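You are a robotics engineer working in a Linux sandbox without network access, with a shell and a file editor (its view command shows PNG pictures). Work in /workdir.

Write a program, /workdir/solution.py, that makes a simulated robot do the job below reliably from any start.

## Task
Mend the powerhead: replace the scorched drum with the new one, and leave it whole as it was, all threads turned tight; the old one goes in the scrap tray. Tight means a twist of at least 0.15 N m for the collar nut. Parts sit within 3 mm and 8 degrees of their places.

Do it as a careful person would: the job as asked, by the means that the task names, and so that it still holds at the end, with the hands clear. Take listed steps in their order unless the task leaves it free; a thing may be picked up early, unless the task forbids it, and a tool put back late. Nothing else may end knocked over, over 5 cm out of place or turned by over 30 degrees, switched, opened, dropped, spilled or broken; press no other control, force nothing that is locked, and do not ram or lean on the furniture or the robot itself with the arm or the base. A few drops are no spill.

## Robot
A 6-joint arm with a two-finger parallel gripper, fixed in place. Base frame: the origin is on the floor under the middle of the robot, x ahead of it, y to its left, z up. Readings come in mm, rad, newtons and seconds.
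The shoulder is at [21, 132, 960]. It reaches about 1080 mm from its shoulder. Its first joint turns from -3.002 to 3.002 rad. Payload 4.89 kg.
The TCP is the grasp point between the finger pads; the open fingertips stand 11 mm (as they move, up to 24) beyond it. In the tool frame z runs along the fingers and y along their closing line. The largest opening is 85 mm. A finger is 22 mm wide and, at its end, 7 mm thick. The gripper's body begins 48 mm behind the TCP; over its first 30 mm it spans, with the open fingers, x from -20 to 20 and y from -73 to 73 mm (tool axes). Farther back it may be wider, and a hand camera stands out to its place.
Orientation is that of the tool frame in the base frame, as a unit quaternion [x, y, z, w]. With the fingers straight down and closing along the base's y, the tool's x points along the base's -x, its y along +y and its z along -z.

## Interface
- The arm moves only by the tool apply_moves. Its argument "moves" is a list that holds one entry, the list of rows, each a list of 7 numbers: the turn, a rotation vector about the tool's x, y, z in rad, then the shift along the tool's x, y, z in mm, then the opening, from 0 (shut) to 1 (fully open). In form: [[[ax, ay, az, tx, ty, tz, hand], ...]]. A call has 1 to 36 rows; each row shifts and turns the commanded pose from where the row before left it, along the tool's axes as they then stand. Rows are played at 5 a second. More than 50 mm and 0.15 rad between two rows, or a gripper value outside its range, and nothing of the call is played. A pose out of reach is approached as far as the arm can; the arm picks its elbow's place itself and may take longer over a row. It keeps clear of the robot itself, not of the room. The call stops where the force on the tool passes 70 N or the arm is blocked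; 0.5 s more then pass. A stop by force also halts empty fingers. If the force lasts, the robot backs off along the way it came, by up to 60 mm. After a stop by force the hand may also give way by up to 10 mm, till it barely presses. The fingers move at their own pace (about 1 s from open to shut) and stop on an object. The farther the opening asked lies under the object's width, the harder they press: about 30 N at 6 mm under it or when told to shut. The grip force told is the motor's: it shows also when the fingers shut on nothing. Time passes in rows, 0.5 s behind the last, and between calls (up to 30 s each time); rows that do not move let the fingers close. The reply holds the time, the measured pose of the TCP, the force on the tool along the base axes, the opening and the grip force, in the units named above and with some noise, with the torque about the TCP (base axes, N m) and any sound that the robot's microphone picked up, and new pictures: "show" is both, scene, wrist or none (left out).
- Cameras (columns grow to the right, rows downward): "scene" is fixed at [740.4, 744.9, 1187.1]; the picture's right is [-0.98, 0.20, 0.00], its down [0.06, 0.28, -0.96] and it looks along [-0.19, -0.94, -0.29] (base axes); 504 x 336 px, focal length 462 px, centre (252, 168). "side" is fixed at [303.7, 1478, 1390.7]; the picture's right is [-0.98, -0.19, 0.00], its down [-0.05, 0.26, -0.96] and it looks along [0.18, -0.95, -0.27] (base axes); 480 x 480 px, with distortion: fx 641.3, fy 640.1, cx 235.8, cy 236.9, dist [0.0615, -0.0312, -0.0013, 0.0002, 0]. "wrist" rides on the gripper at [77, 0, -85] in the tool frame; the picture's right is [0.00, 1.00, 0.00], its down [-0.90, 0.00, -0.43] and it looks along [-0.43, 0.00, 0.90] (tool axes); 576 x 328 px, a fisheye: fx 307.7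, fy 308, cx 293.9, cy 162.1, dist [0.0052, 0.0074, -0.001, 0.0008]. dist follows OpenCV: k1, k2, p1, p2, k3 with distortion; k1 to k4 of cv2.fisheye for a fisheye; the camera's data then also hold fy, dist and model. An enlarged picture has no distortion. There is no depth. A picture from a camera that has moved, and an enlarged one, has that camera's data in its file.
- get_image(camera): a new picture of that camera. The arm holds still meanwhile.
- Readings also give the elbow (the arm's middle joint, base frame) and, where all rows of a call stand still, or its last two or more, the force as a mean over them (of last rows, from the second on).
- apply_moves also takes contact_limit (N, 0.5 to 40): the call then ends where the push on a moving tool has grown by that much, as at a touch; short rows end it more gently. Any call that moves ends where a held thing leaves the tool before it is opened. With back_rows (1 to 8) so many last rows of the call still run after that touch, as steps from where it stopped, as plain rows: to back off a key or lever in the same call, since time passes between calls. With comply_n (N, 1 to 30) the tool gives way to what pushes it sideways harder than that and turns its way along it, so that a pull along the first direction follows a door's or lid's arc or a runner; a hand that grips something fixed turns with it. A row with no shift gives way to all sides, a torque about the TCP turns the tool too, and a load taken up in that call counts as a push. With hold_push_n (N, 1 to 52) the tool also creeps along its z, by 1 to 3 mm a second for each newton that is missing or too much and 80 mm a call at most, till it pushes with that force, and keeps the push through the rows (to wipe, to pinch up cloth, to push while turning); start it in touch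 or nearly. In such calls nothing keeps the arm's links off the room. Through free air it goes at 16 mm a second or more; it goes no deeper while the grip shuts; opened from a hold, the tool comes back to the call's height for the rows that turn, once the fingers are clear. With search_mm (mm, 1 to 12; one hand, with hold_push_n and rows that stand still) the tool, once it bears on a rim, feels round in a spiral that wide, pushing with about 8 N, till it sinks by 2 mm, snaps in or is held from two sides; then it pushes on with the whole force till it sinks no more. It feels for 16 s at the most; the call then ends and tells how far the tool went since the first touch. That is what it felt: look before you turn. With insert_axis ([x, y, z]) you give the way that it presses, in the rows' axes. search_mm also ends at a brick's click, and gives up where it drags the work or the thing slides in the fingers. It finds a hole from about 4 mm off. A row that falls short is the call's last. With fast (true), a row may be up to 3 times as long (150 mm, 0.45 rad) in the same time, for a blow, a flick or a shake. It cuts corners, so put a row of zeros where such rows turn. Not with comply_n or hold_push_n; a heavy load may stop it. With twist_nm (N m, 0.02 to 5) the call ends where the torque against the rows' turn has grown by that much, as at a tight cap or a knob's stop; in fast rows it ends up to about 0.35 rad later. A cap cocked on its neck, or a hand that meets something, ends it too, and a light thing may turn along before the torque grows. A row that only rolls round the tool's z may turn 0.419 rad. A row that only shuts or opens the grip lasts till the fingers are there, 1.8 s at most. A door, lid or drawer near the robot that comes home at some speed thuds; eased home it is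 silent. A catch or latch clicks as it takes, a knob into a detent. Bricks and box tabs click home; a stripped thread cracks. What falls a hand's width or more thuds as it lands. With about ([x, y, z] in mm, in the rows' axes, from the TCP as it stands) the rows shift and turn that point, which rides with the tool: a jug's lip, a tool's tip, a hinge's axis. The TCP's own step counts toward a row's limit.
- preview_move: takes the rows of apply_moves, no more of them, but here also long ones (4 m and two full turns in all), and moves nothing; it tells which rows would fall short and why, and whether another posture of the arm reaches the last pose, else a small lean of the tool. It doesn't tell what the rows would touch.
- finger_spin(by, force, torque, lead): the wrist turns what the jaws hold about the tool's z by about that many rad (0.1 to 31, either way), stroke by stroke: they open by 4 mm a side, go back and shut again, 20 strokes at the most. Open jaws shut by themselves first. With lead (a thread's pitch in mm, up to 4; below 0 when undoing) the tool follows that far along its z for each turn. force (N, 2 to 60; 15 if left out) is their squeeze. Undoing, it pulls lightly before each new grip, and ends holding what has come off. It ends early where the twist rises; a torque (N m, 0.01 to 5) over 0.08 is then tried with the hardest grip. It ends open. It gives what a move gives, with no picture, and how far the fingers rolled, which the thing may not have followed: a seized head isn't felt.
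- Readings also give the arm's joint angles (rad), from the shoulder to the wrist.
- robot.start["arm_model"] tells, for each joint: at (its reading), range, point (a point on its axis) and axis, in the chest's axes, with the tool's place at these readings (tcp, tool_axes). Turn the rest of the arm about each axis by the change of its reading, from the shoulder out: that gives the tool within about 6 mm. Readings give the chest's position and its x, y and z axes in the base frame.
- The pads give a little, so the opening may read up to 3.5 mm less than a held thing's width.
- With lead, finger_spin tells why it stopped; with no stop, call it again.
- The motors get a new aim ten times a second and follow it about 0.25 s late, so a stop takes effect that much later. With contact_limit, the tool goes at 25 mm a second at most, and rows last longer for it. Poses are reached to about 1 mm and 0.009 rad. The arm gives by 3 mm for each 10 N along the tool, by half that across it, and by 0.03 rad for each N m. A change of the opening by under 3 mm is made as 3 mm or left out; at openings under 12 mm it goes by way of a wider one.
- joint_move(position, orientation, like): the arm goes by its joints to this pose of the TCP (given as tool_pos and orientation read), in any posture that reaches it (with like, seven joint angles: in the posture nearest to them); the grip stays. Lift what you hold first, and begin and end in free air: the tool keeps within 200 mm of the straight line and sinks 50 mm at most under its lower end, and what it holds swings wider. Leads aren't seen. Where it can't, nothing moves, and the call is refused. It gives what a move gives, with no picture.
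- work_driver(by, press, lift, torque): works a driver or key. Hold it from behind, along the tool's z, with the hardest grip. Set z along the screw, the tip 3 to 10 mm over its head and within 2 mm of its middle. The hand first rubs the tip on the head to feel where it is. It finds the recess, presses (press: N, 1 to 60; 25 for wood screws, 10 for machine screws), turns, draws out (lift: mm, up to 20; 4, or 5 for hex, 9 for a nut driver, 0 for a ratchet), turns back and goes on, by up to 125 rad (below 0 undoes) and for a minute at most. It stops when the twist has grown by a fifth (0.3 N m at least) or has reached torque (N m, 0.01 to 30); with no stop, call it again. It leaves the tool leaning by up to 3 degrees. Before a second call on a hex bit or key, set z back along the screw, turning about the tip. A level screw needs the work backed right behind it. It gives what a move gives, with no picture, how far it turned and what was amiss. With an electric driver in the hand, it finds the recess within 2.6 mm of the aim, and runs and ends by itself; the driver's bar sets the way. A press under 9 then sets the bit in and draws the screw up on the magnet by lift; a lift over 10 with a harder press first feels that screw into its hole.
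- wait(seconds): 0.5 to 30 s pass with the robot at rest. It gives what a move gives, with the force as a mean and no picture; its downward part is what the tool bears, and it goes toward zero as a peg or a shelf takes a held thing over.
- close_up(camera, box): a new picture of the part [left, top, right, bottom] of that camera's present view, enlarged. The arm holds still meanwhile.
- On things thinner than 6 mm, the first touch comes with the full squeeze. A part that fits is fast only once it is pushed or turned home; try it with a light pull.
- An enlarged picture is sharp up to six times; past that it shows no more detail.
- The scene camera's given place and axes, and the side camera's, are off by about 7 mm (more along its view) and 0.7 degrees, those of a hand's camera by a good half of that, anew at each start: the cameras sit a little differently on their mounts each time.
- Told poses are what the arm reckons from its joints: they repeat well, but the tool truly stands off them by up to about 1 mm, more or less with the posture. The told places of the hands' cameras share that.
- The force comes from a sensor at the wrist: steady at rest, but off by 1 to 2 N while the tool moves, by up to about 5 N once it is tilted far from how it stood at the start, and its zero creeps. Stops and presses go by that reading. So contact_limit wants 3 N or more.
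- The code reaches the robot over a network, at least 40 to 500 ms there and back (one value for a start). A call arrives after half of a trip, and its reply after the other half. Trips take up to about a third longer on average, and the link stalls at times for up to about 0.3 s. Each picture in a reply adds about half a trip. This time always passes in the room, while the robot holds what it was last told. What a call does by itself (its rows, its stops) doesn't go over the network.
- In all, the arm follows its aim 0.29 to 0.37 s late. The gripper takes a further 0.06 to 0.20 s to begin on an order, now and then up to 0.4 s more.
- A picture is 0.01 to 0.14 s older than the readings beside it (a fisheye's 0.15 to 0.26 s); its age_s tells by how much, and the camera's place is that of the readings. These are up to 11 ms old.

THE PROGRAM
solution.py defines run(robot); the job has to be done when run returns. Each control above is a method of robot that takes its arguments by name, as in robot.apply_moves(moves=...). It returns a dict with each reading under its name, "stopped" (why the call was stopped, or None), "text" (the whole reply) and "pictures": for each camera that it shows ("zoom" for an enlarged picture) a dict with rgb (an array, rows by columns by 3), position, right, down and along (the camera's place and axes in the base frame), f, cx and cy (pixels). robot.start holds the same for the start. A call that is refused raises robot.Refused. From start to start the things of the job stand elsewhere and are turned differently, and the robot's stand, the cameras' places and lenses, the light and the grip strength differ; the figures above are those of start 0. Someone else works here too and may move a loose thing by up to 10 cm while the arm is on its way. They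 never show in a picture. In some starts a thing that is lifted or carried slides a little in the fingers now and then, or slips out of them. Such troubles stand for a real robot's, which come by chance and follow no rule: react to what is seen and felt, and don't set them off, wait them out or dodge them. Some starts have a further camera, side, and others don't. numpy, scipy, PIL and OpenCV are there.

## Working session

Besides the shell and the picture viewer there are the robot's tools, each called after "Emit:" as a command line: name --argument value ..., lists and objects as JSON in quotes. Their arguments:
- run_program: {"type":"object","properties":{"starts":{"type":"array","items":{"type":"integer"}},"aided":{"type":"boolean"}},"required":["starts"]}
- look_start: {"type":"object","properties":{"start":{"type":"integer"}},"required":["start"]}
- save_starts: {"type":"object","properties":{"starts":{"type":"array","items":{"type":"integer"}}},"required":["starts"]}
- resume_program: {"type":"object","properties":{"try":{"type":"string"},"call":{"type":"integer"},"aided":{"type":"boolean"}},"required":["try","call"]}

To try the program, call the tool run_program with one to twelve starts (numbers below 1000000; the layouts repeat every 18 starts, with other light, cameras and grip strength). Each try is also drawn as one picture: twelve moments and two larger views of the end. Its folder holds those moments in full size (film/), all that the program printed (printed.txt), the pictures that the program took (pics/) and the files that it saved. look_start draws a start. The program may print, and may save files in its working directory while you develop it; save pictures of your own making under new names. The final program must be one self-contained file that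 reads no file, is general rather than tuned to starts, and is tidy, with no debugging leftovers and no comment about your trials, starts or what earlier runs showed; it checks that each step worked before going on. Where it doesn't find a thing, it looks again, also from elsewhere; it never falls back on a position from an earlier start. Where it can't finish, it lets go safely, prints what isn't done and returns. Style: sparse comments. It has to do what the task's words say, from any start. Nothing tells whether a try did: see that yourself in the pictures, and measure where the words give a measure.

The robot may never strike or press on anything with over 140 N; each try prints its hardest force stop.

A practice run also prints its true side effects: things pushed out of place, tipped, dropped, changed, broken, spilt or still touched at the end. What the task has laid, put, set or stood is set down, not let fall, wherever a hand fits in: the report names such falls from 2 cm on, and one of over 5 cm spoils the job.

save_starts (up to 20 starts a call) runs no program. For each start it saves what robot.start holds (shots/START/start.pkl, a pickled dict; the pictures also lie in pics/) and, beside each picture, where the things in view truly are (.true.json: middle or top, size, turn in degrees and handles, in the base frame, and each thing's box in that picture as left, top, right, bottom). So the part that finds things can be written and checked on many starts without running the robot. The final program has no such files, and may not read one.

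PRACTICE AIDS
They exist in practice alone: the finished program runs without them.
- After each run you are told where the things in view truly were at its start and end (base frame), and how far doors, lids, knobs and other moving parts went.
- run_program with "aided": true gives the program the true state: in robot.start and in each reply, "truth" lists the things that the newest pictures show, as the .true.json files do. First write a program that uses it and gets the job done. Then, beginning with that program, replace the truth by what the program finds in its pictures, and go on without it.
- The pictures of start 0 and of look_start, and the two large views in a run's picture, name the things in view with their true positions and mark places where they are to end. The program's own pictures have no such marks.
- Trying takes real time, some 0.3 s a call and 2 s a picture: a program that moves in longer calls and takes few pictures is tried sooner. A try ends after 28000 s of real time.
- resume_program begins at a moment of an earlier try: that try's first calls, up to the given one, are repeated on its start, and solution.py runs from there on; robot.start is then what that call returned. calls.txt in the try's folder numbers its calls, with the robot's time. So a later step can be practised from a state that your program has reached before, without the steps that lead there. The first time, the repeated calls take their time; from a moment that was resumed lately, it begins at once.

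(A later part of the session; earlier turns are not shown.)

```bash
cd /workdir && sed -n 357,400p runs/029_start29/log.txt | cut -c1-220; echo; sed -n 160,200p runs/029_start35/log.txt | cut -c1-220; ls runs/029_start29/pics | tail -30 | head -5
```

```text
===== fit the rim sprocket
  [798] travel<spot n=13  p=[276.2   7.4  68.5] d=[0.7 0.6 0.5] yaw=132 f=[ 0.6  -0.58 -0.14] tz=0.0 w=56.2  
spot rim sprocket #114: [275.6  10.4  19. ] yaw=-140.2 s=0.38 T[277.3   7.   22. ] y-136 t25 z[727.0, 756.0]
  [801] travel<views_of n=7  p=[212.1  57.3 107.1] d=[-0.2  0.7  0.4] yaw=135 f=[ 0.31 -0.03  0.41] tz=0.0 w=85.1  
  [803] travel<views_of n=7  p=[276.4 -22.5 107.4] d=[0.5 0.5 0.1] yaw=135 f=[ 0.19  0.2  -0.24] tz=-0.01 w=85.1  
  [806] travel<views_of n=7  p=[342.1  57.2 107.1] d=[-0.2  0.8  0.4] yaw=135 f=[ 0.09 -0.08  0.11] tz=0.0 w=85.1  
inspect rim sprocket 117 at [276.9   8.   14.5] s=1.10 c=1.00 [276.8   6.9  21.5] tilt 25 T[277.3   7.   22. ] y-136 t25 z[727.0, 756.0]
rescue rim sprocket slant 0 w 36 cost -8.6 [283.8  13.1  42. ] [77.26 24.59 -1.41  0.  ]
  [816] travel<rescue n=22  p=[297.8  26.2  82.9] d=[ 0.  -0.6  0. ] yaw=77 f=[0.13 0.23 0.37] tz=0.02 w=45.2  
  [819] rescue<take n=11 [5.0] p=[284.5  14.4  45.7] d=[ 0.2 -0.4 -0.9] yaw=77 f=[-0.3 -0.3  0.9] tz=-0.02 w=45.2  
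  [820] settle<rescue n=1  p=[284.3  14.4  44.5] d=[ 0.4 -0.4  0.3] yaw=77 f=[-0.2  0.1  0.7] tz=-0.01 w=45.2  
  [821] settle<rescue n=1  p=[285.3  13.7  44.3] d=[-0.6  0.3  0.5] yaw=77 f=[0.2 0.2 0.8] tz=0.01 w=45.2  
  [822] settle<rescue n=1  p=[285.2  13.9  45.6] d=[-0.5  0.1 -0.8] yaw=78 f=[0.4 0.1 0.3] tz=0.03 w=45.2  
  [824] rescue<take n=4 [4.0] p=[283.9  13.7  42.5] d=[-0.1 -0.6 -0.5] yaw=78 f=[0.  0.3 0.6] tz=0.0 w=45.2  
  [826] rescue<take n=3 [3.0] p=[283.8  13.7  40.8] d=[ 0.  -0.6 -0.3] yaw=78 f=[0.  0.3 0.7] tz=0.0 w=45.2  
  [827] fingers<shut_on n=2  p=[283.8  13.8  40.9] d=[ 0.  -0.7 -0.4] yaw=78 f=[0.03 0.34 0.9 ] tz=0.01 w=36.1  
hold [ 0.78 -0.64 17.17] 36.1
  [829] lift_out<rescue n=3 [12.0] p=[283.6  12.7  53.5] d=[0.2 0.4 0. ] yaw=78 f=[-0.2  0.5 -0.2] tz=-0.03 w=36.1  
turn up 0 0 [280.   0.  10.] [134.98   0.    -0.     0.  ]
  [834] travel<touch_down n=22  p=[279.3   1.1  48.3] d=[ 0.1 -0.3 -0.1] yaw=135 f=[ 0.12  0.09 -0.13] tz=0.0 w=36.1  
  [835] touch_down<turn_up n=7 [4.0] p=[279.1   1.   47.2] d=[  0.3  -0.2 -16. ] yaw=135 f=[-0.4  0.   1. ] tz=0.01 w=36.1 stopped in row 3: the force on the tool changed  
set down rim sprocket off by 10.9
  [837] fingers<withdraw n=2  p=[279.    1.1  47.2] d=[ 0.1 -0.1  0. ] yaw=135 f=[-0.44  0.13  0.88] tz=0.01 w=48.3  
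  [839] withdraw<let_go n=3  p=[279.    0.9  74.7] d=[0.1 0.1 0.5] yaw=135 f=[0.16 0.81 0.27] tz=-0.02 w=48.3  
  [840] travel<spot n=3  p=[279.9   0.2  69.1] d=[-0.1  0.  -0.1] yaw=135 f=[0.2  0.52 0.28] tz=0.0 w=56.2  
spot rim sprocket #118: [278.    0.3  19. ] yaw=106.2 s=0.32 T[278.    2.1  22. ] y-74 t25 z[727.0, 756.0]
  [843] travel<views_of n=7  p=[215.1  50.3 107.4] d=[-0.3 -0.1  0.1] yaw=135 f=[0.22 0.13 0.59] tz=-0.01 w=85.1  
  [845] travel<views_of n=7  p=[280.1 -30.4 107.6] d=[-0.3  0.6 -0.1] yaw=135 f=[ 0.04 -0.01  0.52] tz=0.01 w=85.1  
  [848] travel<views_of n=7  p=[345.1  50.2 107.3] d=[-0.3  0.   0.2] yaw=135 f=[0.43 0.04 0.56] tz=0.0 w=85.1  
inspect rim sprocket 121 at [279.8   0.2  14.5] s=1.28 c=1.00 [277.8   0.7  21.5] tilt 25 T[278.    2.1  22. ] y-74 t25 z[727.0, 756.0]
rescue rim sprocket slant 0 w 36 cost -8.6 [287.    3.5  41.9] [ 73.05  22.04 -11.82   0.  ]
  [858] travel<rescue n=22  p=[305.3   9.6  82.3] d=[-0.1 -0.6  0.4] yaw=73 f=[0.25 0.36 0.83] tz=0.01 w=45.2  
  [861] rescue<take n=11 [5.0] p=[288.3   4.7  45.1] d=[-0.1 -0.9 -0.5] yaw=73 f=[0.2 0.6 0.3] tz=-0.01 w=45.2  
  [862] settle<rescue n=1  p=[288.3   4.7  45. ] d=[-0.1 -0.9 -0.4] yaw=73 f=[0.  0.9 0.3] tz=-0.03 w=45.2  
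  [863] settle<rescue n=1  p=[288.5   3.2  44.7] d=[-0.3  0.6 -0.1] yaw=73 f=[0.3 0.9 0.3] tz=-0.02 w=45.2  
  [864] settle<rescue n=1  p=[287.7   4.   44.1] d=[ 0.5 -0.2  0.5] yaw=73 f=[-0.3  0.4  0.7] tz=-0.04 w=45.2  
  [866] rescue<take n=4 [4.0] p=[286.7   3.9  41.2] d=[ 0.3 -0.4  0.7] yaw=73 f=[0. 1. 1.] tz=-0.02 w=45.2  
  [867] rescue<take n=3 [3.0] p=[286.7   4.   40.1] d=[ 0.3 -0.5  0.3] yaw=73 f=[0.  0.5 1.4] tz=-0.01 w=45.2  
  [869] fingers<shut_on n=2  p=[286.7   3.9  40.3] d=[ 0.3 -0.4  0.1] yaw=73 f=[0.51 0.3  1.18] tz=0.03 w=36.1  
hold [ 0.61 -0.43 16.48] 36.1
  [871] lift_out<rescue n=3 [12.0] p=[286.5   3.8  53. ] d=[ 0.5 -0.3  0.5] yaw=73 f=[0.4 0.7 0.5] tz=-0.02 w=36.1  
turn up 0 0 [280.   0.  10.] [134.98   0.    -0.     0.  ]
  [876] travel<touch_down n=22  p=[279.7   0.5  47.7] d=[-0.1  0.1 -0.2] yaw=135 f=[ 0.29 -0.34  0.59] tz=0.0 w=36.1  
  [877] touch_down<turn_up n=7 [4.0] p=[279.6   0.6  46.5] d=[  0.   0. -16.] yaw=135 f=[ 0.7 -0.2  1.7] tz=0.0 w=36.1 stopped in row 3: the force on the tool changed  

  [375] travel<views_of n=7  p=[209.6  54.1 173.5] d=[-0.1  0.4 -0.2] yaw=135 f=[ 0.3   0.37 -0.53] tz=0.0 w=85.2  
inspect retaining collar 40 at [144.5   4.5  90.2] s=0.06 c=0.35 [148.1 -10.3 111.5] tilt 68 T[33.1 27.3 89.8] y-136 t0 z[805.0, 816.0]
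  [380] travel<look_from n=7  p=[180.6 -39.4 240.3] d=[-0.6 -0.6 -0.3] yaw=135 f=[-0.19  1.2  -0.09] tz=-0.03 w=85.2  
changes 41 (180, -40, 240) [[-30.0, 85.0], [-17.0, 129.0], [18.0, 59.0], [18.0, 58.0], [90.0, 23.0]] [0.98 0.33 0.14 0.14 0.13] T[33.1 27.3 89.8] y-136 t0 z[805.0, 816.0]
  [383] travel<views_of n=11  p=[-35.9  78.5 174. ] d=[0.8 0.2 0.3] yaw=135 f=[ 0.26  1.23 -0.14] tz=0.01 w=85.2  
  [386] travel<views_of n=7  p=[ 30.4  -1.2 174.9] d=[-0.5 -0.1  0.1] yaw=135 f=[-0.55  0.57 -0.33] tz=0.0 w=85.2  
  [388] travel<views_of n=7  p=[ 95.   79.1 174.1] d=[-0.1 -0.4  0.2] yaw=135 f=[-0.13  0.72 -0.09] tz=0.0 w=85.2  
inspect retaining collar 44 at [29.9 28.7 91.2] s=0.77 c=0.78 [32.9 27.8 90.6] tilt 1 T[33.1 27.3 89.8] y-136 t0 z[805.0, 816.0]
no grip retaining collar
  [400] travel<drag n=9  p=[ 35.   25.3 145.7] d=[-0.6 -0.1  0.1] yaw=165 f=[-0.26  0.34 -0.03] tz=0.01 w=0.0  
  [402] drag<rescue n=6 [4.0] p=[ 34.5  24.8 122.7] d=[-0.1  0.4  0.1] yaw=165 f=[-0.4  1.  -0.2] tz=0.0 w=0.0  
  [403] drag<rescue n=11 [3.0] p=[ 34.6  24.8 122.4] d=[ -0.2   0.4 -10.6] yaw=165 f=[0.3 0.6 0.1] tz=0.0 w=0.0 stopped in row 3: the force on the tool changed  
  [404] drag<rescue n=2  p=[ 34.6  24.8 122.3] d=[ 0.   0.  -1.4] yaw=165 f=[0.2 0.5 2.7] tz=-0.01 w=0.0  
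nudge [ 34.4  25.2 119.8] [ 43.6  12.1 119.8] [165.14   0.    -0.     0.  ] [0.2 0.5 2.7]
  [406] drag<rescue n=6 [15.0] p=[ 43.1  12.  122.2] d=[ 0.7 -0.4 -1.3] yaw=165 f=[2.2 1.4 4.2] tz=-0.02 w=0.0  
  [407] drag<rescue n=2  p=[ 44.2  11.5 146.1] d=[-0.4  0.1  0.8] yaw=165 f=[-0.7  1.2 -0.4] tz=0.0 w=0.0  
  [410] travel<views_of n=9  p=[-27.1  71.2 172.8] d=[-0.4  0.1  0.5] yaw=135 f=[0.09 0.13 0.09] tz=-0.02 w=85.2  
  [412] travel<views_of n=7  p=[ 37.5  -9.  175.2] d=[ 0.   0.3 -0.2] yaw=135 f=[-0.41  0.71 -0.16] tz=0.01 w=85.2  
  [414] travel<views_of n=7  p=[103.1  71.6 173.7] d=[-0.6 -0.3 -0.4] yaw=135 f=[ 0.18  0.29 -0.17] tz=-0.02 w=85.2  
inspect retaining collar 47 at [37.5 21.3 90.2] s=0.86 c=0.79 [33.  27.9 90.2] tilt 1 T[33.1 27.3 89.8] y-136 t0 z[805.0, 816.0]
no grip retaining collar
  [425] travel<drag n=9  p=[ 35.2  25.5 145.7] d=[-0.7 -0.2  0.1] yaw=165 f=[0.34 0.39 0.4 ] tz=0.0 w=0.0  
  [427] drag<rescue n=6 [4.0] p=[ 35.2  25.6 123.1] d=[-0.7 -0.3 -0.3] yaw=165 f=[ 0.1  0.5 -0.3] tz=0.01 w=0.0  
  [428] drag<rescue n=11 [3.0] p=[ 34.8  25.6 122.2] d=[ -0.3  -0.3 -10.4] yaw=165 f=[ 0.  -0.1  0.4] tz=0.03 w=0.0 stopped in row 3: the force on the tool changed  
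  [429] drag<rescue n=2  p=[ 34.8  25.6 122.2] d=[ 0.   0.  -1.5] yaw=165 f=[0.2 0.3 2.5] tz=0.02 w=0.0  
nudge [ 34.5  25.3 119.8] [ 43.7  12.2 119.8] [165.14   0.    -0.     0.  ] [0.2 0.3 2.5]
  [431] drag<rescue n=6 [15.0] p=[ 44.2  11.6 120.5] d=[-0.2  0.8  0.2] yaw=165 f=[1.3 1.3 0.1] tz=0.0 w=0.0  
  [432] drag<rescue n=2  p=[ 43.6  12.  146.9] d=[ 0.4  0.4 -0.2] yaw=165 f=[-0.6  1.4 -0.2] tz=-0.03 w=0.0  
  [435] travel<views_of n=8  p=[-28.   71.  173.1] d=[0.6 0.4 0.2] yaw=135 f=[-0.17  0.29 -0.2 ] tz=-0.01 w=84.9  
  [437] travel<views_of n=7  p=[ 37.6  -9.1 175.2] d=[ 0.   0.5 -0.2] yaw=135 f=[-0.36  0.52 -0.16] tz=0.0 w=84.9  
  [439] travel<views_of n=7  p=[103.3  71.1 173.5] d=[-0.7  0.3 -0.2] yaw=135 f=[-0.03  0.05  0.02] tz=-0.02 w=84.9  
inspect retaining collar 50 at [37.6 21.4 90.2] s=0.65 c=0.79 [32.9 27.7 90. ] tilt 1 T[33.1 27.3 89.8] y-136 t0 z[805.0, 816.0]
no grip retaining collar
  [450] travel<drag n=9  p=[ 34.4  25.1 146.2] d=[ 0.   0.  -0.4] yaw=165 f=[-0.12  0.82 -0.57] tz=0.01 w=0.0  
  [452] drag<rescue n=6 [4.0] p=[ 34.8  25.3 123.6] d=[-0.4 -0.2 -0.8] yaw=165 f=[0.2 0.7 0.5] tz=0.01 w=0.0  
  [454] drag<rescue n=11 [3.0] p=[ 34.7  25.4 122.4] d=[ -0.3  -0.3 -10.6] yaw=165 f=[0.3 0.6 0.6] tz=-0.01 w=0.0 stopped in row 3: the force on the tool changed  
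  [455] drag<rescue n=2  p=[ 34.8  25.3 122.4] d=[-0.1  0.1 -1.5] yaw=165 f=[0.3 0.9 2.7] tz=0.0 w=0.0  
nudge [ 34.4  25.1 119.8] [ 43.5  12.  119.8] [165.14   0.    -0.     0.  ] [0.3 0.9 2.7]
  [457] drag<rescue n=6 [15.0] p=[ 42.9  11.8 122.1] d=[ 0.9  0.5 -1.2] yaw=165 f=[1.8 0.3 3.6] tz=-0.02 w=0.0  
  [458] drag<rescue n=2  p=[ 44.1  11.6 146.5] d=[-0.3  0.7  0.4] yaw=165 f=[ 0.2  0.7 -1. ] tz=0.0 w=0.0  
  [460] travel<views_of n=9  p=[-27.6  71.  173.3] d=[0.  0.1 0. ] yaw=135 f=[ 0.44  0.54 -0.06] tz=-0.02 w=85.2  
455_zoom.json
455_zoom.png
457_zoom.json
457_zoom.png
470_zoom.json
```

```bash
cd /workdir && ls runs/029_start35/pics/*.png | sed -n 42,48p; grep -n "set down\|spot retaining\|spot rim\|=====" runs/029_start29/log.txt | cut -c1-160 | sed -n 1,40p; cat dev/mont.py
```

```text
runs/029_start35/pics/187_zoom.png
runs/029_start35/pics/189_zoom.png
runs/029_start35/pics/192_wrist.png
runs/029_start35/pics/194_zoom.png
runs/029_start35/pics/196_zoom.png
runs/029_start35/pics/198_zoom.png
runs/029_start35/pics/207_zoom.png
1:===== find the powerhead, the tray and the new drum
31:===== undo the outer collar nut
56:set down collar nut off by 0.6
59:===== undo the inner collar nut
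105:set down collar nut off by -0.1
108:===== take off the cover
216:set down clutch cover off by -0.3
252:set down clutch cover off by -0.2
262:===== take off the retaining collar
264:spot retaining collar #99: [  0.2  -0.8 128. ] yaw=-135.0 s=0.73 T[  0.9   0.5 122. ] y-135 t0 z[837.0, 848.0]
275:set down retaining collar off by 0.5
278:===== take off the cup washer
291:set down cup washer off by 0.1
294:===== take off the rim sprocket
296:spot rim sprocket #103: [  0.2  -0.  113. ] yaw=-135.2 s=0.72 T[  0.9   0.5 109. ] y-135 t0 z[824.0, 833.0]
307:set down rim sprocket off by 10.3
310:===== put the scorched drum in the tray
327:set down scorched drum off by -1.0
333:===== fit the new drum
357:===== fit the rim sprocket
359:spot rim sprocket #114: [275.6  10.4  19. ] yaw=-140.2 s=0.38 T[277.3   7.   22. ] y-136 t25 z[727.0, 756.0]
378:set down rim sprocket off by 10.9
382:spot rim sprocket #118: [278.    0.3  19. ] yaw=106.2 s=0.32 T[278.    2.1  22. ] y-74 t25 z[727.0, 756.0]
401:set down rim sprocket off by 10.9
405:spot rim sprocket #122: [280.2   0.3  19. ] yaw=91.5 s=0.29 T[280.2  -0.1  22. ] y-18 t25 z[727.0, 756.0]
421:set down rim sprocket off by 10.6
425:spot rim sprocket #126: [281.1   0.2  19. ] yaw=-27.3 s=0.31 T[280.9   0.6  21. ] y-73 t25 z[727.0, 756.0]
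441:set down rim sprocket off by 10.4
445:spot rim sprocket #130: [280.9   0.3  19. ] yaw=94.6 s=0.31 T[280.9   0.6  21. ] y-16 t24 z[728.0, 755.0]
461:set down rim sprocket off by 10.5
465:spot rim sprocket #134: [279.9   0.6  19. ] yaw=94.5 s=0.31 T[280.2   1.3  21. ] y44 t24 z[728.0, 754.0]
482:set down rim sprocket off by 11.0
import sys, cv2, numpy as np
def mont(files,out,cols=3,scale=1.0,label=True):
    ims=[cv2.imread(f) for f in files]
    h=max(i.shape[0] for i in ims); w=max(i.shape[1] for i in ims)
    T=[]
    for f,i in zip(files,ims):
        t=np.zeros((h,w,3),np.uint8); t[:i.shape[0],:i.shape[1]]=i
        if scale!=1: t=cv2.resize(t,None,fx=scale,fy=scale,interpolation=cv2.INTER_CUBIC if scale>1 else cv2.INTER_AREA)
        if label: cv2.putText(t,'/'.join(f.split('/')[-3::2])[-30:],(3,12),0,0.4,(0,255,255),1)
        T.append(t)
    while len(T)%cols: T.append(T[0]*0)
    cv2.imwrite(out,np.vstack([np.hstack(T[i:i+cols]) for i in range(0,len(T),cols)]))
if __name__=='__main__':
    mont(sys.argv[4:],sys.argv[1],int(sys.argv[2]),float(sys.argv[3]))
```

```bash
cd /workdir && P=runs/029_start35/pics; python3 dev/mont.py /tmp/m1.png 3 1 $P/194_zoom.png $P/196_zoom.png $P/198_zoom.png; python3 - <<'E'
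import json,numpy as np
for l in open('/workdir/runs/029_start29/cams.txt'):
    r=json.loads(l)
    if r[0]>=98 and r[0]<=108:
        print(r[0],[(t['name'],t['centre']) for t in r[3] or [] if t['name']=='retaining collar'])
E
```

```text
98 [('retaining collar', [689.0, -421.0, 842.0])]
99 [('retaining collar', [689.0, -421.0, 842.0])]
100 [('retaining collar', [689.0, -421.0, 842.0])]
101 [('retaining collar', [460.0, -665.0, 735.0])]
102 [('retaining collar', [460.0, -665.0, 735.0])]
103 [('retaining collar', [497.0, -612.0, 735.0])]
104 [('retaining collar', [497.0, -612.0, 735.0])]
105 [('retaining collar', [498.0, -611.0, 735.0])]
106 [('retaining collar', [498.0, -611.0, 735.0])]
107 []
108 [('retaining collar', [498.0, -611.0, 735.0])]
```

View /tmp/m1.png

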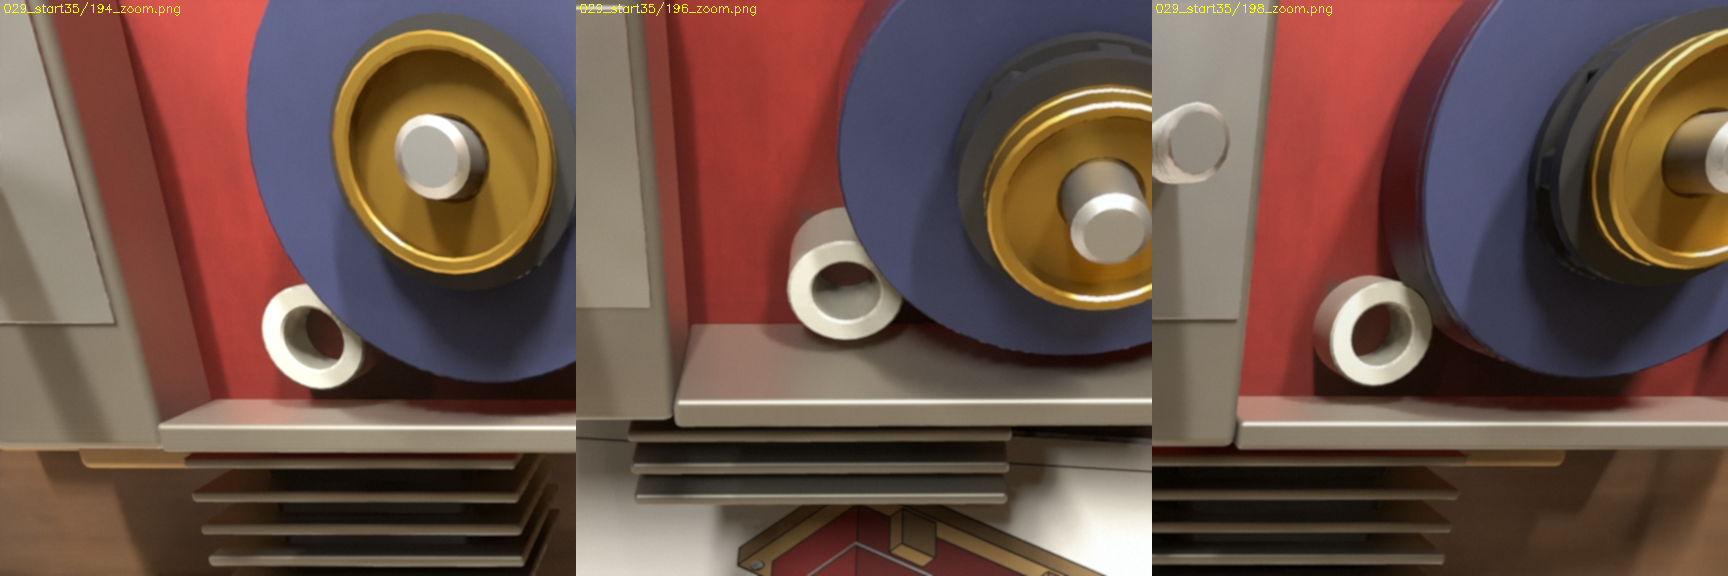

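```bash
cd /workdir && cat src/z_drag.txt; cat src/z_drill.txt; cat dev/t9.py; for r in 021 027 028 029; do cat runs/${r}_start*/log.txt | awk '/^turn up/{t=$3"/"$4} /^=====/{t=""} /^set down/{print (t==""?"park":"rescue"), $NF, t; t=""}' ; done | sort -k1,1 -k2,2n | awk '{a[$1]=a[$1]" "$2; if ($2>2.5) b=b" "$0";"} END{for(k in a) print k, a[k]; print b}' | fold -w 220
```

```text
def run(robot):
    """practice: drag parked parts, plumb and leaning"""
    job = Job(robot)
    DBG['job'] = job; plan_drops(robot)
    job.get_ready()
    for part in (job.nuts[1], job.nuts[0], job.cover, job.collar, job.washer, job.sprocket):
        job.take_off(part)
        if part in (job.cover, job.nuts[0]): continue
        for slant, way in ((0, 1), (0.3, -1), (0.6, 1), (-0.6, -1)):
            def plan(part):
                axes = slanted(tool_axes(job.front), slant)
                top = level(part.middle(), part.cloud()[:, 2].max())
                return top - axes @ [-11 * np.sign(slant), 0, tip_length(0)], axes, way * 16 * turn(job.frame.yaw)[:, 1 if abs(slant) == 0.6 and part is not job.sprocket else 0] * (-1 if part is job.collar else 1)
            job.best_drag = plan
            note('===== drag', part.name, slant, loc(part.middle()))
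            job.drag(part)
            job.search(part, True)
        del job.best_drag
    job.stand_clear()


def run(robot):
    """practice: drop each part on its way out and back, and recover"""
    job = Job(robot)
    DBG['job'] = job; plan_drops(robot)
    job.get_ready()
    at = job.frame.at
    for part in (job.nuts[1], job.nuts[0], job.cover, job.collar, job.washer, job.sprocket):
        seat = part.pos.copy()
        rounds = DRILL[[job.nuts[1], job.nuts[0], job.cover, job.collar, job.washer, job.sprocket].index(part)]
        try:
            if not rounds: job.again(part, lambda: job.park(part))
            for k in range(rounds):
                note('===== drill', part.name, k)
                DBG['left'] = 0
                job.again(part, lambda: job.pick(part))
                def step():
                    job.pick(part)
                    if k % 2 and DBG['left']:
                        job.bring_over(seat, 144 if part in job.nuts else SHAFT_TOP, job.usual_yaw(part))
                    job.set_down(part.home, job.usual_yaw(part))
                if k and not k % 2:
                    job.again(part, lambda: (job.pick(part), job.bring_over(seat, 144 if part in job.nuts else SHAFT_TOP, job.usual_yaw(part))))
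                DBG['left'] = 1; DBG['always'] = True
                job.again(part, step)
                note('RECOVERED')
        except Trouble as trouble:
            note('STOP', trouble)
            if job.held: job.withdraw(job.arm.width)
            part.lost = False
            if part is job.cover or part in job.nuts and job.frame.local(part.pos)[2] > 120: break
        DBG['left'] = 0
        if part is job.cover:
            job.survey(STATIONS[5:0:-1] + STATIONS[:5:-1])
    job.stand_clear()
import sys; sys.path.insert(0,'/workdir/dev')
from cov import *
def test(a):
    start,name,u,v,tilt=a
    J,F=job(start); J.frame.yaw=S.nearest(F.yaw,np.pi*1.25); part=stage(J,F,name); th=J.obstacles(part); p=F.at(u,v); p[2]=th.floors(p[None])[0]
    ax=S.Rot.from_rotvec([np.radians(tilt),0,0]).as_matrix(); mid=p-[0,0,part.shape.turned(ax)[:,2].min()]
    J.adopt(part,mid,ax); t=time.time(); g=J.best_grip(part,[]); out=f'{a} '
    if g:
        tl,lean=S.righting(part,g.slant); out+=f'slant {np.degrees(g.slant):.0f} cost {g.cost:.1f} -> {np.degrees([tl,lean])}'
        J.arm.pos,J.arm.axes,J.arm.width=g.tcp,g.axes,g.width; J.hold(part)
        try: pl,pose=J.clear_place(part,tl,lean); out+=f' at {F.local(pl)} {np.degrees(pose[3:])}'
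        except S.Trouble as e: out+=str(e)
    else:
        try: tcp,ax,sh=J.best_drag(part); out+=f'drag {F.local(tcp)} {sh@S.turn(F.yaw)} lean {np.degrees(np.arccos(-ax[2,2])):.0f}'
        except S.Trouble as e: out+=str(e)
    return out+f' {time.time()-t:.0f}s'
if __name__=='__main__':
    with Pool(2) as p:
        for r in p.imap(test,eval(sys.argv[1])): print(r,flush=True)
rescue  -1.4 -1.3 -1.3 -0.8 -0.7 -0.7 -0.6 -0.6 -0.6 -0.5 -0.5 -0.4 -0.3 -0.3 -0.3 -0.2 -0.2 -0.2 -0.2 -0.2 -0.2 -0.2 -0.2 -0.2 -0.1 -0.1 -0.1 -0.1 -0.1 -0.1 -0.1 -0.1 -0.1 -0.1 -0.1 -0.1 -0.1 -0.0 -0.0 -0.0 -0.0 -0.0 0.
0 0.0 0.0 0.1 0.1 0.1 0.1 0.1 0.1 0.1 0.1 0.1 0.1 0.1 0.1 0.1 0.1 0.1 0.1 0.1 0.1 0.2 0.2 0.4 0.4 0.5 0.7 0.8 0.9 0.9 1.4 1.7 8.3 10.4 10.5 10.6 10.9 10.9 11.0
park  -1.0 -0.8 -0.8 -0.7 -0.6 -0.6 -0.6 -0.6 -0.5 -0.5 -0.5 -0.4 -0.4 -0.4 -0.4 -0.4 -0.3 -0.3 -0.3 -0.3 -0.3 -0.3 -0.2 -0.2 -0.2 -0.2 -0.2 -0.2 -0.2 -0.2 -0.2 -0.2 -0.2 -0.2 -0.2 -0.2 -0.1 -0.1 -0.1 -0.1 -0.1 -0.1 -0.1
 -0.1 -0.1 -0.1 -0.1 -0.1 -0.1 -0.1 -0.1 -0.1 -0.1 -0.0 -0.0 -0.0 -0.0 -0.0 -0.0 -0.0 -0.0 -0.0 -0.0 -0.0 0.0 0.0 0.0 0.0 0.0 0.0 0.0 0.0 0.0 0.1 0.1 0.1 0.1 0.1 0.1 0.1 0.1 0.1 0.1 0.1 0.1 0.1 0.1 0.1 0.1 0.1 0.1 0.1 0.
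1 0.1 0.1 0.1 0.1 0.1 0.1 0.2 0.2 0.2 0.2 0.2 0.2 0.2 0.2 0.2 0.2 0.2 0.3 0.3 0.3 0.3 0.3 0.3 0.3 0.3 0.4 0.4 0.4 0.4 0.4 0.4 0.5 0.5 0.5 0.5 0.6 0.6 0.6 0.6 0.6 0.6 0.6 0.7 0.7 0.7 0.7 0.7 0.7 0.7 0.8 0.9 1.0 1.2 1.2 1.
4 1.4 1.5 1.5 1.5 1.6 1.6 1.6 2.1 10.3
 park 10.3 ; rescue 8.3 0/0; rescue 10.4 0/0; rescue 10.5 0/0; rescue 10.6 0/14; rescue 10.9 0/0; rescue 10.9 0/0; rescue 11.0 0/0;
```

```bash
cd /workdir && python3 - <<'E'
import json,numpy as np,glob,re
for d in sorted(glob.glob('runs/0[012]*_start*')):
    try: L=[json.loads(l) for l in open(d+'/cams.txt')]
    except Exception as e: continue
    last={}
    out=[]
    for r in L:
        if not r[3]: continue
        names=[t['name'] for t in r[3]]
        for t in r[3]:
            n=t['name']
            if 'centre' not in t or n=='collar nut': continue
            c=np.array(t['centre'])
            if n in last:
                k,p,y,til=last[n]
                if 12<np.linalg.norm(c-p)<110 and abs(c[2]-p[2])<11 and c[2]<760 and abs(t['yaw']-y)<2 and t['tilt']<2:
                    out.append(f'{n} #{k}->{r[0]} d={np.linalg.norm(c-p):.0f} dz={c[2]-p[2]:.0f}')
            last[n]=(r[0],c,t['yaw'],t['tilt'])
    if len(L)>40: print(d[5:],len(L),out)
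E
```

```text
015_start0 64 []
015_start3 61 []
020_start12 65 []
020_start13 63 []
020_start14 63 []
020_start15 89 []
020_start2 65 []
020_start4 42 []
020_start5 102 []
020_start6 63 []
020_start7 91 []
020_start8 63 []
020_start9 72 []
021_start0 137 ['scorched drum #90->91 d=34 dz=0']
021_start1 108 ['scorched drum #50->51 d=38 dz=0', 'new drum #70->71 d=36 dz=0']
021_start10 145 []
021_start3 174 []
022_start11 401 []
022_start12 137 ['clutch cover #36->37 d=17 dz=0']
022_start17 79 []
022_start4 79 []
022_start5 78 []
022_start7 57 []
023_start2 954 ['clutch cover #74->75 d=96 dz=-5', 'clutch cover #76->77 d=18 dz=0', 'rim sprocket #947->948 d=86 dz=2']
023_start6 217 ['clutch cover #102->103 d=17 dz=0', 'cup washer #165->166 d=94 dz=-8']
023_start8 258 ['clutch cover #85->86 d=21 dz=0', 'retaining collar #110->111 d=110 dz=-1']
023_start9 146 ['clutch cover #72->73 d=18 dz=0', 'cup washer #114->115 d=57 dz=0', 'cup washer #125->126 d=48 dz=0']
025_start0 85 ['retaining collar #44->45 d=15 dz=0', 'cup washer #68->69 d=12 dz=0', 'rim sprocket #76->77 d=16 dz=0', 'rim sprocket #79->80 d=15 dz=0', 'rim sprocket #82->83 d=16 dz=0']
026_start1 174 ['clutch cover #104->105 d=40 dz=0', 'retaining collar #136->137 d=56 dz=-1']
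026_start10 281 []
026_start13 151 []
026_start3 219 ['clutch cover #87->88 d=39 dz=0']
027_start14 135 []
027_start15 134 ['cup washer #44->45 d=110 dz=10', 'cup washer #53->54 d=110 dz=-10']
028_start16 230 []
028_start17 201 []
028_start4 200 []
028_start7 209 ['rim sprocket #172->173 d=76 dz=-8', 'rim sprocket #174->175 d=105 dz=10', 'rim sprocket #203->204 d=80 dz=-8']
029_start20 98 []
029_start23 123 ['rim sprocket #87->88 d=77 dz=-6']
029_start26 120 []
029_start29 137 []
029_start32 104 ['clutch cover #35->36 d=75 dz=-5', 'clutch cover #37->38 d=94 dz=0']
029_start35 77 []
```

```bash
cd /workdir && sed -n 270,308p runs/029_start29/log.txt | cut -c1-170; python3 - <<'E'
import json,numpy as np
for l in open('/workdir/runs/029_start29/cams.txt'):
    r=json.loads(l)
    if r[0]>=101 and r[0]<=104:
        print(r[0],[(t['name'],t['centre'],t['yaw'],t['tilt']) for t in r[3] or [] if 'collar' in t['name']])
E
```

```text
gripped retaining collar #100: [  0.3  -0.1 128. ] yaw=-135.0 s=0.48 T[  0.9   0.5 122. ] y-135 t0 z[837.0, 848.0]
hold [-0.4  -0.26 18.06] 17.9
  [675] lift_out<pick n=3 [32.0] p=[  0.1  -0.4 160.2] d=[ 0.1 -0.4  0. ] yaw=135 f=[-0.4 -0.2  0.3] tz=-0.02 w=17.9  {'heard': 'pop'}
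  [680] travel<touch_down n=20  p=[334.9  10.3  51. ] d=[-0.1  0.8  0.1] yaw=135 f=[0.03 0.1  0.29] tz=-0.01 w=17.9  
  [682] touch_down<set_down n=7 [4.0] p=[334.9  10.1  39.6] d=[-0.1  1.  -5.5] yaw=135 f=[0.3 0.2 1.3] tz=-0.01 w=17.9 stopped in row 7: the force on the tool changed  
set down retaining collar off by 0.5
  [683] fingers<withdraw n=2  p=[334.9  10.1  39.6] d=[0. 0. 0.] yaw=135 f=[0.35 0.38 0.84] tz=0.0 w=29.6  
  [685] withdraw<let_go n=3  p=[334.9  10.1  67.2] d=[-0.1  0.2  0.4] yaw=135 f=[0.34 0.61 0.74] tz=-0.01 w=29.6  
===== take off the cup washer
  [689] travel<spot n=15  p=[ -0.3  -0.1 171.3] d=[ 0.3  0.1 -0.9] yaw=135 f=[0.17 0.15 0.37] tz=0.0 w=49.8  
spot cup washer #101: [  0.   -0.1 120.4] yaw=-135.0 s=0.60 T[  0.9   0.5 118. ] y-135 t0 z[835.0, 841.0]
  [690] grip<take n=2  p=[  0.4  -0.4 150. ] d=[-0.4  0.3 -0.6] yaw=135 f=[0.6 0.5 0.8] tz=0.02 w=41.4  
  [692] grip<take n=3 [5.0] p=[  0.5  -0.5 140.4] d=[-0.5  0.4 -0.5] yaw=135 f=[-0.3  0.   0.6] tz=0.01 w=41.4  
  [693] settle<grip n=1  p=[ -0.3   0.1 139.4] d=[ 0.3 -0.2 -0.3] yaw=135 f=[-0.3  0.1  0.5] tz=0.0 w=41.4  
  [695] fingers<shut_on n=2  p=[ -0.1   0.1 139.5] d=[ 0.1 -0.2 -0.4] yaw=135 f=[-0.26 -0.13  0.73] tz=0.01 w=30.0  
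hold [ 0.24 -0.13 19.06] 30.0
gripped cup washer #102: [ -0.3  -0.2 120.4] yaw=-135.0 s=0.55 T[ -0.6   0.5 118. ] y-135 t0 z[834.0, 841.0]
hold [ 0.35  0.17 19.06] 30.0
  [697] lift_out<pick n=4 [12.0] p=[ -0.1   0.4 155.9] d=[ 0.1 -0.5 -0.4] yaw=135 f=[-0.2 -0.4  0. ] tz=-0.02 w=30.0  
  [702] travel<touch_down n=23  p=[404.2  36.5  35.7] d=[ 1.1 -1.2  0.9] yaw=135 f=[ 0.47 -0.1   0.51] tz=0.01 w=30.0  
  [704] touch_down<set_down n=7 [4.0] p=[404.   36.5  24.7] d=[ 1.3 -1.2 -5.1] yaw=135 f=[ 0.7 -0.3  1.1] tz=0.01 w=30.0 stopped in row 7: the force on the tool changed  
set down cup washer off by 0.1
  [706] fingers<withdraw n=2  p=[404.1  36.4  24.7] d=[-0.1  0.1  0. ] yaw=135 f=[ 0.32 -0.01  0.68] tz=0.01 w=41.4  
  [707] withdraw<let_go n=3  p=[404.   36.1  52.3] d=[0.  0.4 0.4] yaw=135 f=[0.16 0.17 0.61] tz=-0.02 w=41.4  
===== take off the rim sprocket
  [712] travel<spot n=17  p=[  0.8  -0.9 164.3] d=[-0.8  0.9 -1.3] yaw=135 f=[0.93 0.05 0.3 ] tz=0.0 w=56.6  
spot rim sprocket #103: [  0.2  -0.  113. ] yaw=-135.2 s=0.72 T[  0.9   0.5 109. ] y-135 t0 z[824.0, 833.0]
  [713] grip<take n=2  p=[  0.6  -0.9 142.8] d=[-0.4  0.9 -0.8] yaw=135 f=[0.  0.3 0.6] tz=0.01 w=48.6  
  [715] grip<take n=4 [5.0] p=[  0.6  -1.  129.6] d=[-0.4  1.  -1. ] yaw=135 f=[0.2 0.1 0.6] tz=0.0 w=48.6  
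  [716] settle<grip n=1  p=[ -0.1  -0.1 128.5] d=[ 0.3  0.1 -0.7] yaw=135 f=[0.3 0.1 0.9] tz=0.01 w=48.6  
  [718] fingers<shut_on n=2  p=[  0.   -0.2 128.5] d=[ 0.2  0.2 -0.7] yaw=134 f=[ 0.64 -0.05  1.13] tz=0.01 w=36.1  
hold [-0.1  -0.25 15.46] 36.1
gripped rim sprocket #104: [ -0.2   0.2 113. ] yaw=-138.4 s=0.58 T[  0.2   1.3 109. ] y-135 t0 z[824.0, 833.0]
hold [-0.31  0.16 15.46] 36.1
  [720] lift_out<pick n=6 [12.0] p=[ -0.1  -0.1 154.9] d=[0.3 0.1 0.2] yaw=134 f=[-0.4  0.5 -0.3] tz=0.0 w=36.1  
  [725] travel<touch_down n=19  p=[277.2   7.7  46.2] d=[ 0.  -0.7  0.3] yaw=135 f=[-0.22 -0.26  0.18] tz=0.01 w=36.1  
  [726] touch_down<set_down n=7 [4.0] p=[277.1   7.7  44.9] d=[  0.1  -0.7 -15.4] yaw=135 f=[ 0.  -0.2  0.5] tz=0.0 w=36.1 stopped in row 3: the force on the tool changed
set down rim sprocket off by 10.3
  [728] fingers<withdraw n=2  p=[277.1   7.7  44.9] d=[0. 0. 0.] yaw=135 f=[ 0.11 -0.26  0.31] tz=0.0 w=48.3  
101 [('retaining collar', [460.0, -665.0, 735.0], -135.0, 0), ('collar nut', [426.0, -630.0, 736.0], 165.0, 0), ('collar nut', [383.0, -688.0, 726.0], 164.0, 0)]
102 [('retaining collar', [460.0, -665.0, 735.0], -135.0, 0), ('collar nut', [426.0, -630.0, 736.0], 165.0, 0), ('collar nut', [383.0, -688.0, 726.0], 164.0, 0)]
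103 [('retaining collar', [497.0, -612.0, 735.0], -147.0, 0), ('collar nut', [426.0, -630.0, 736.0], 165.0, 0), ('collar nut', [383.0, -688.0, 726.0], 164.0, 0)]
104 [('retaining collar', [497.0, -612.0, 735.0], -147.0, 0), ('collar nut', [426.0, -630.0, 736.0], 165.0, 0), ('collar nut', [383.0, -688.0, 726.0], 164.0, 0)]
```

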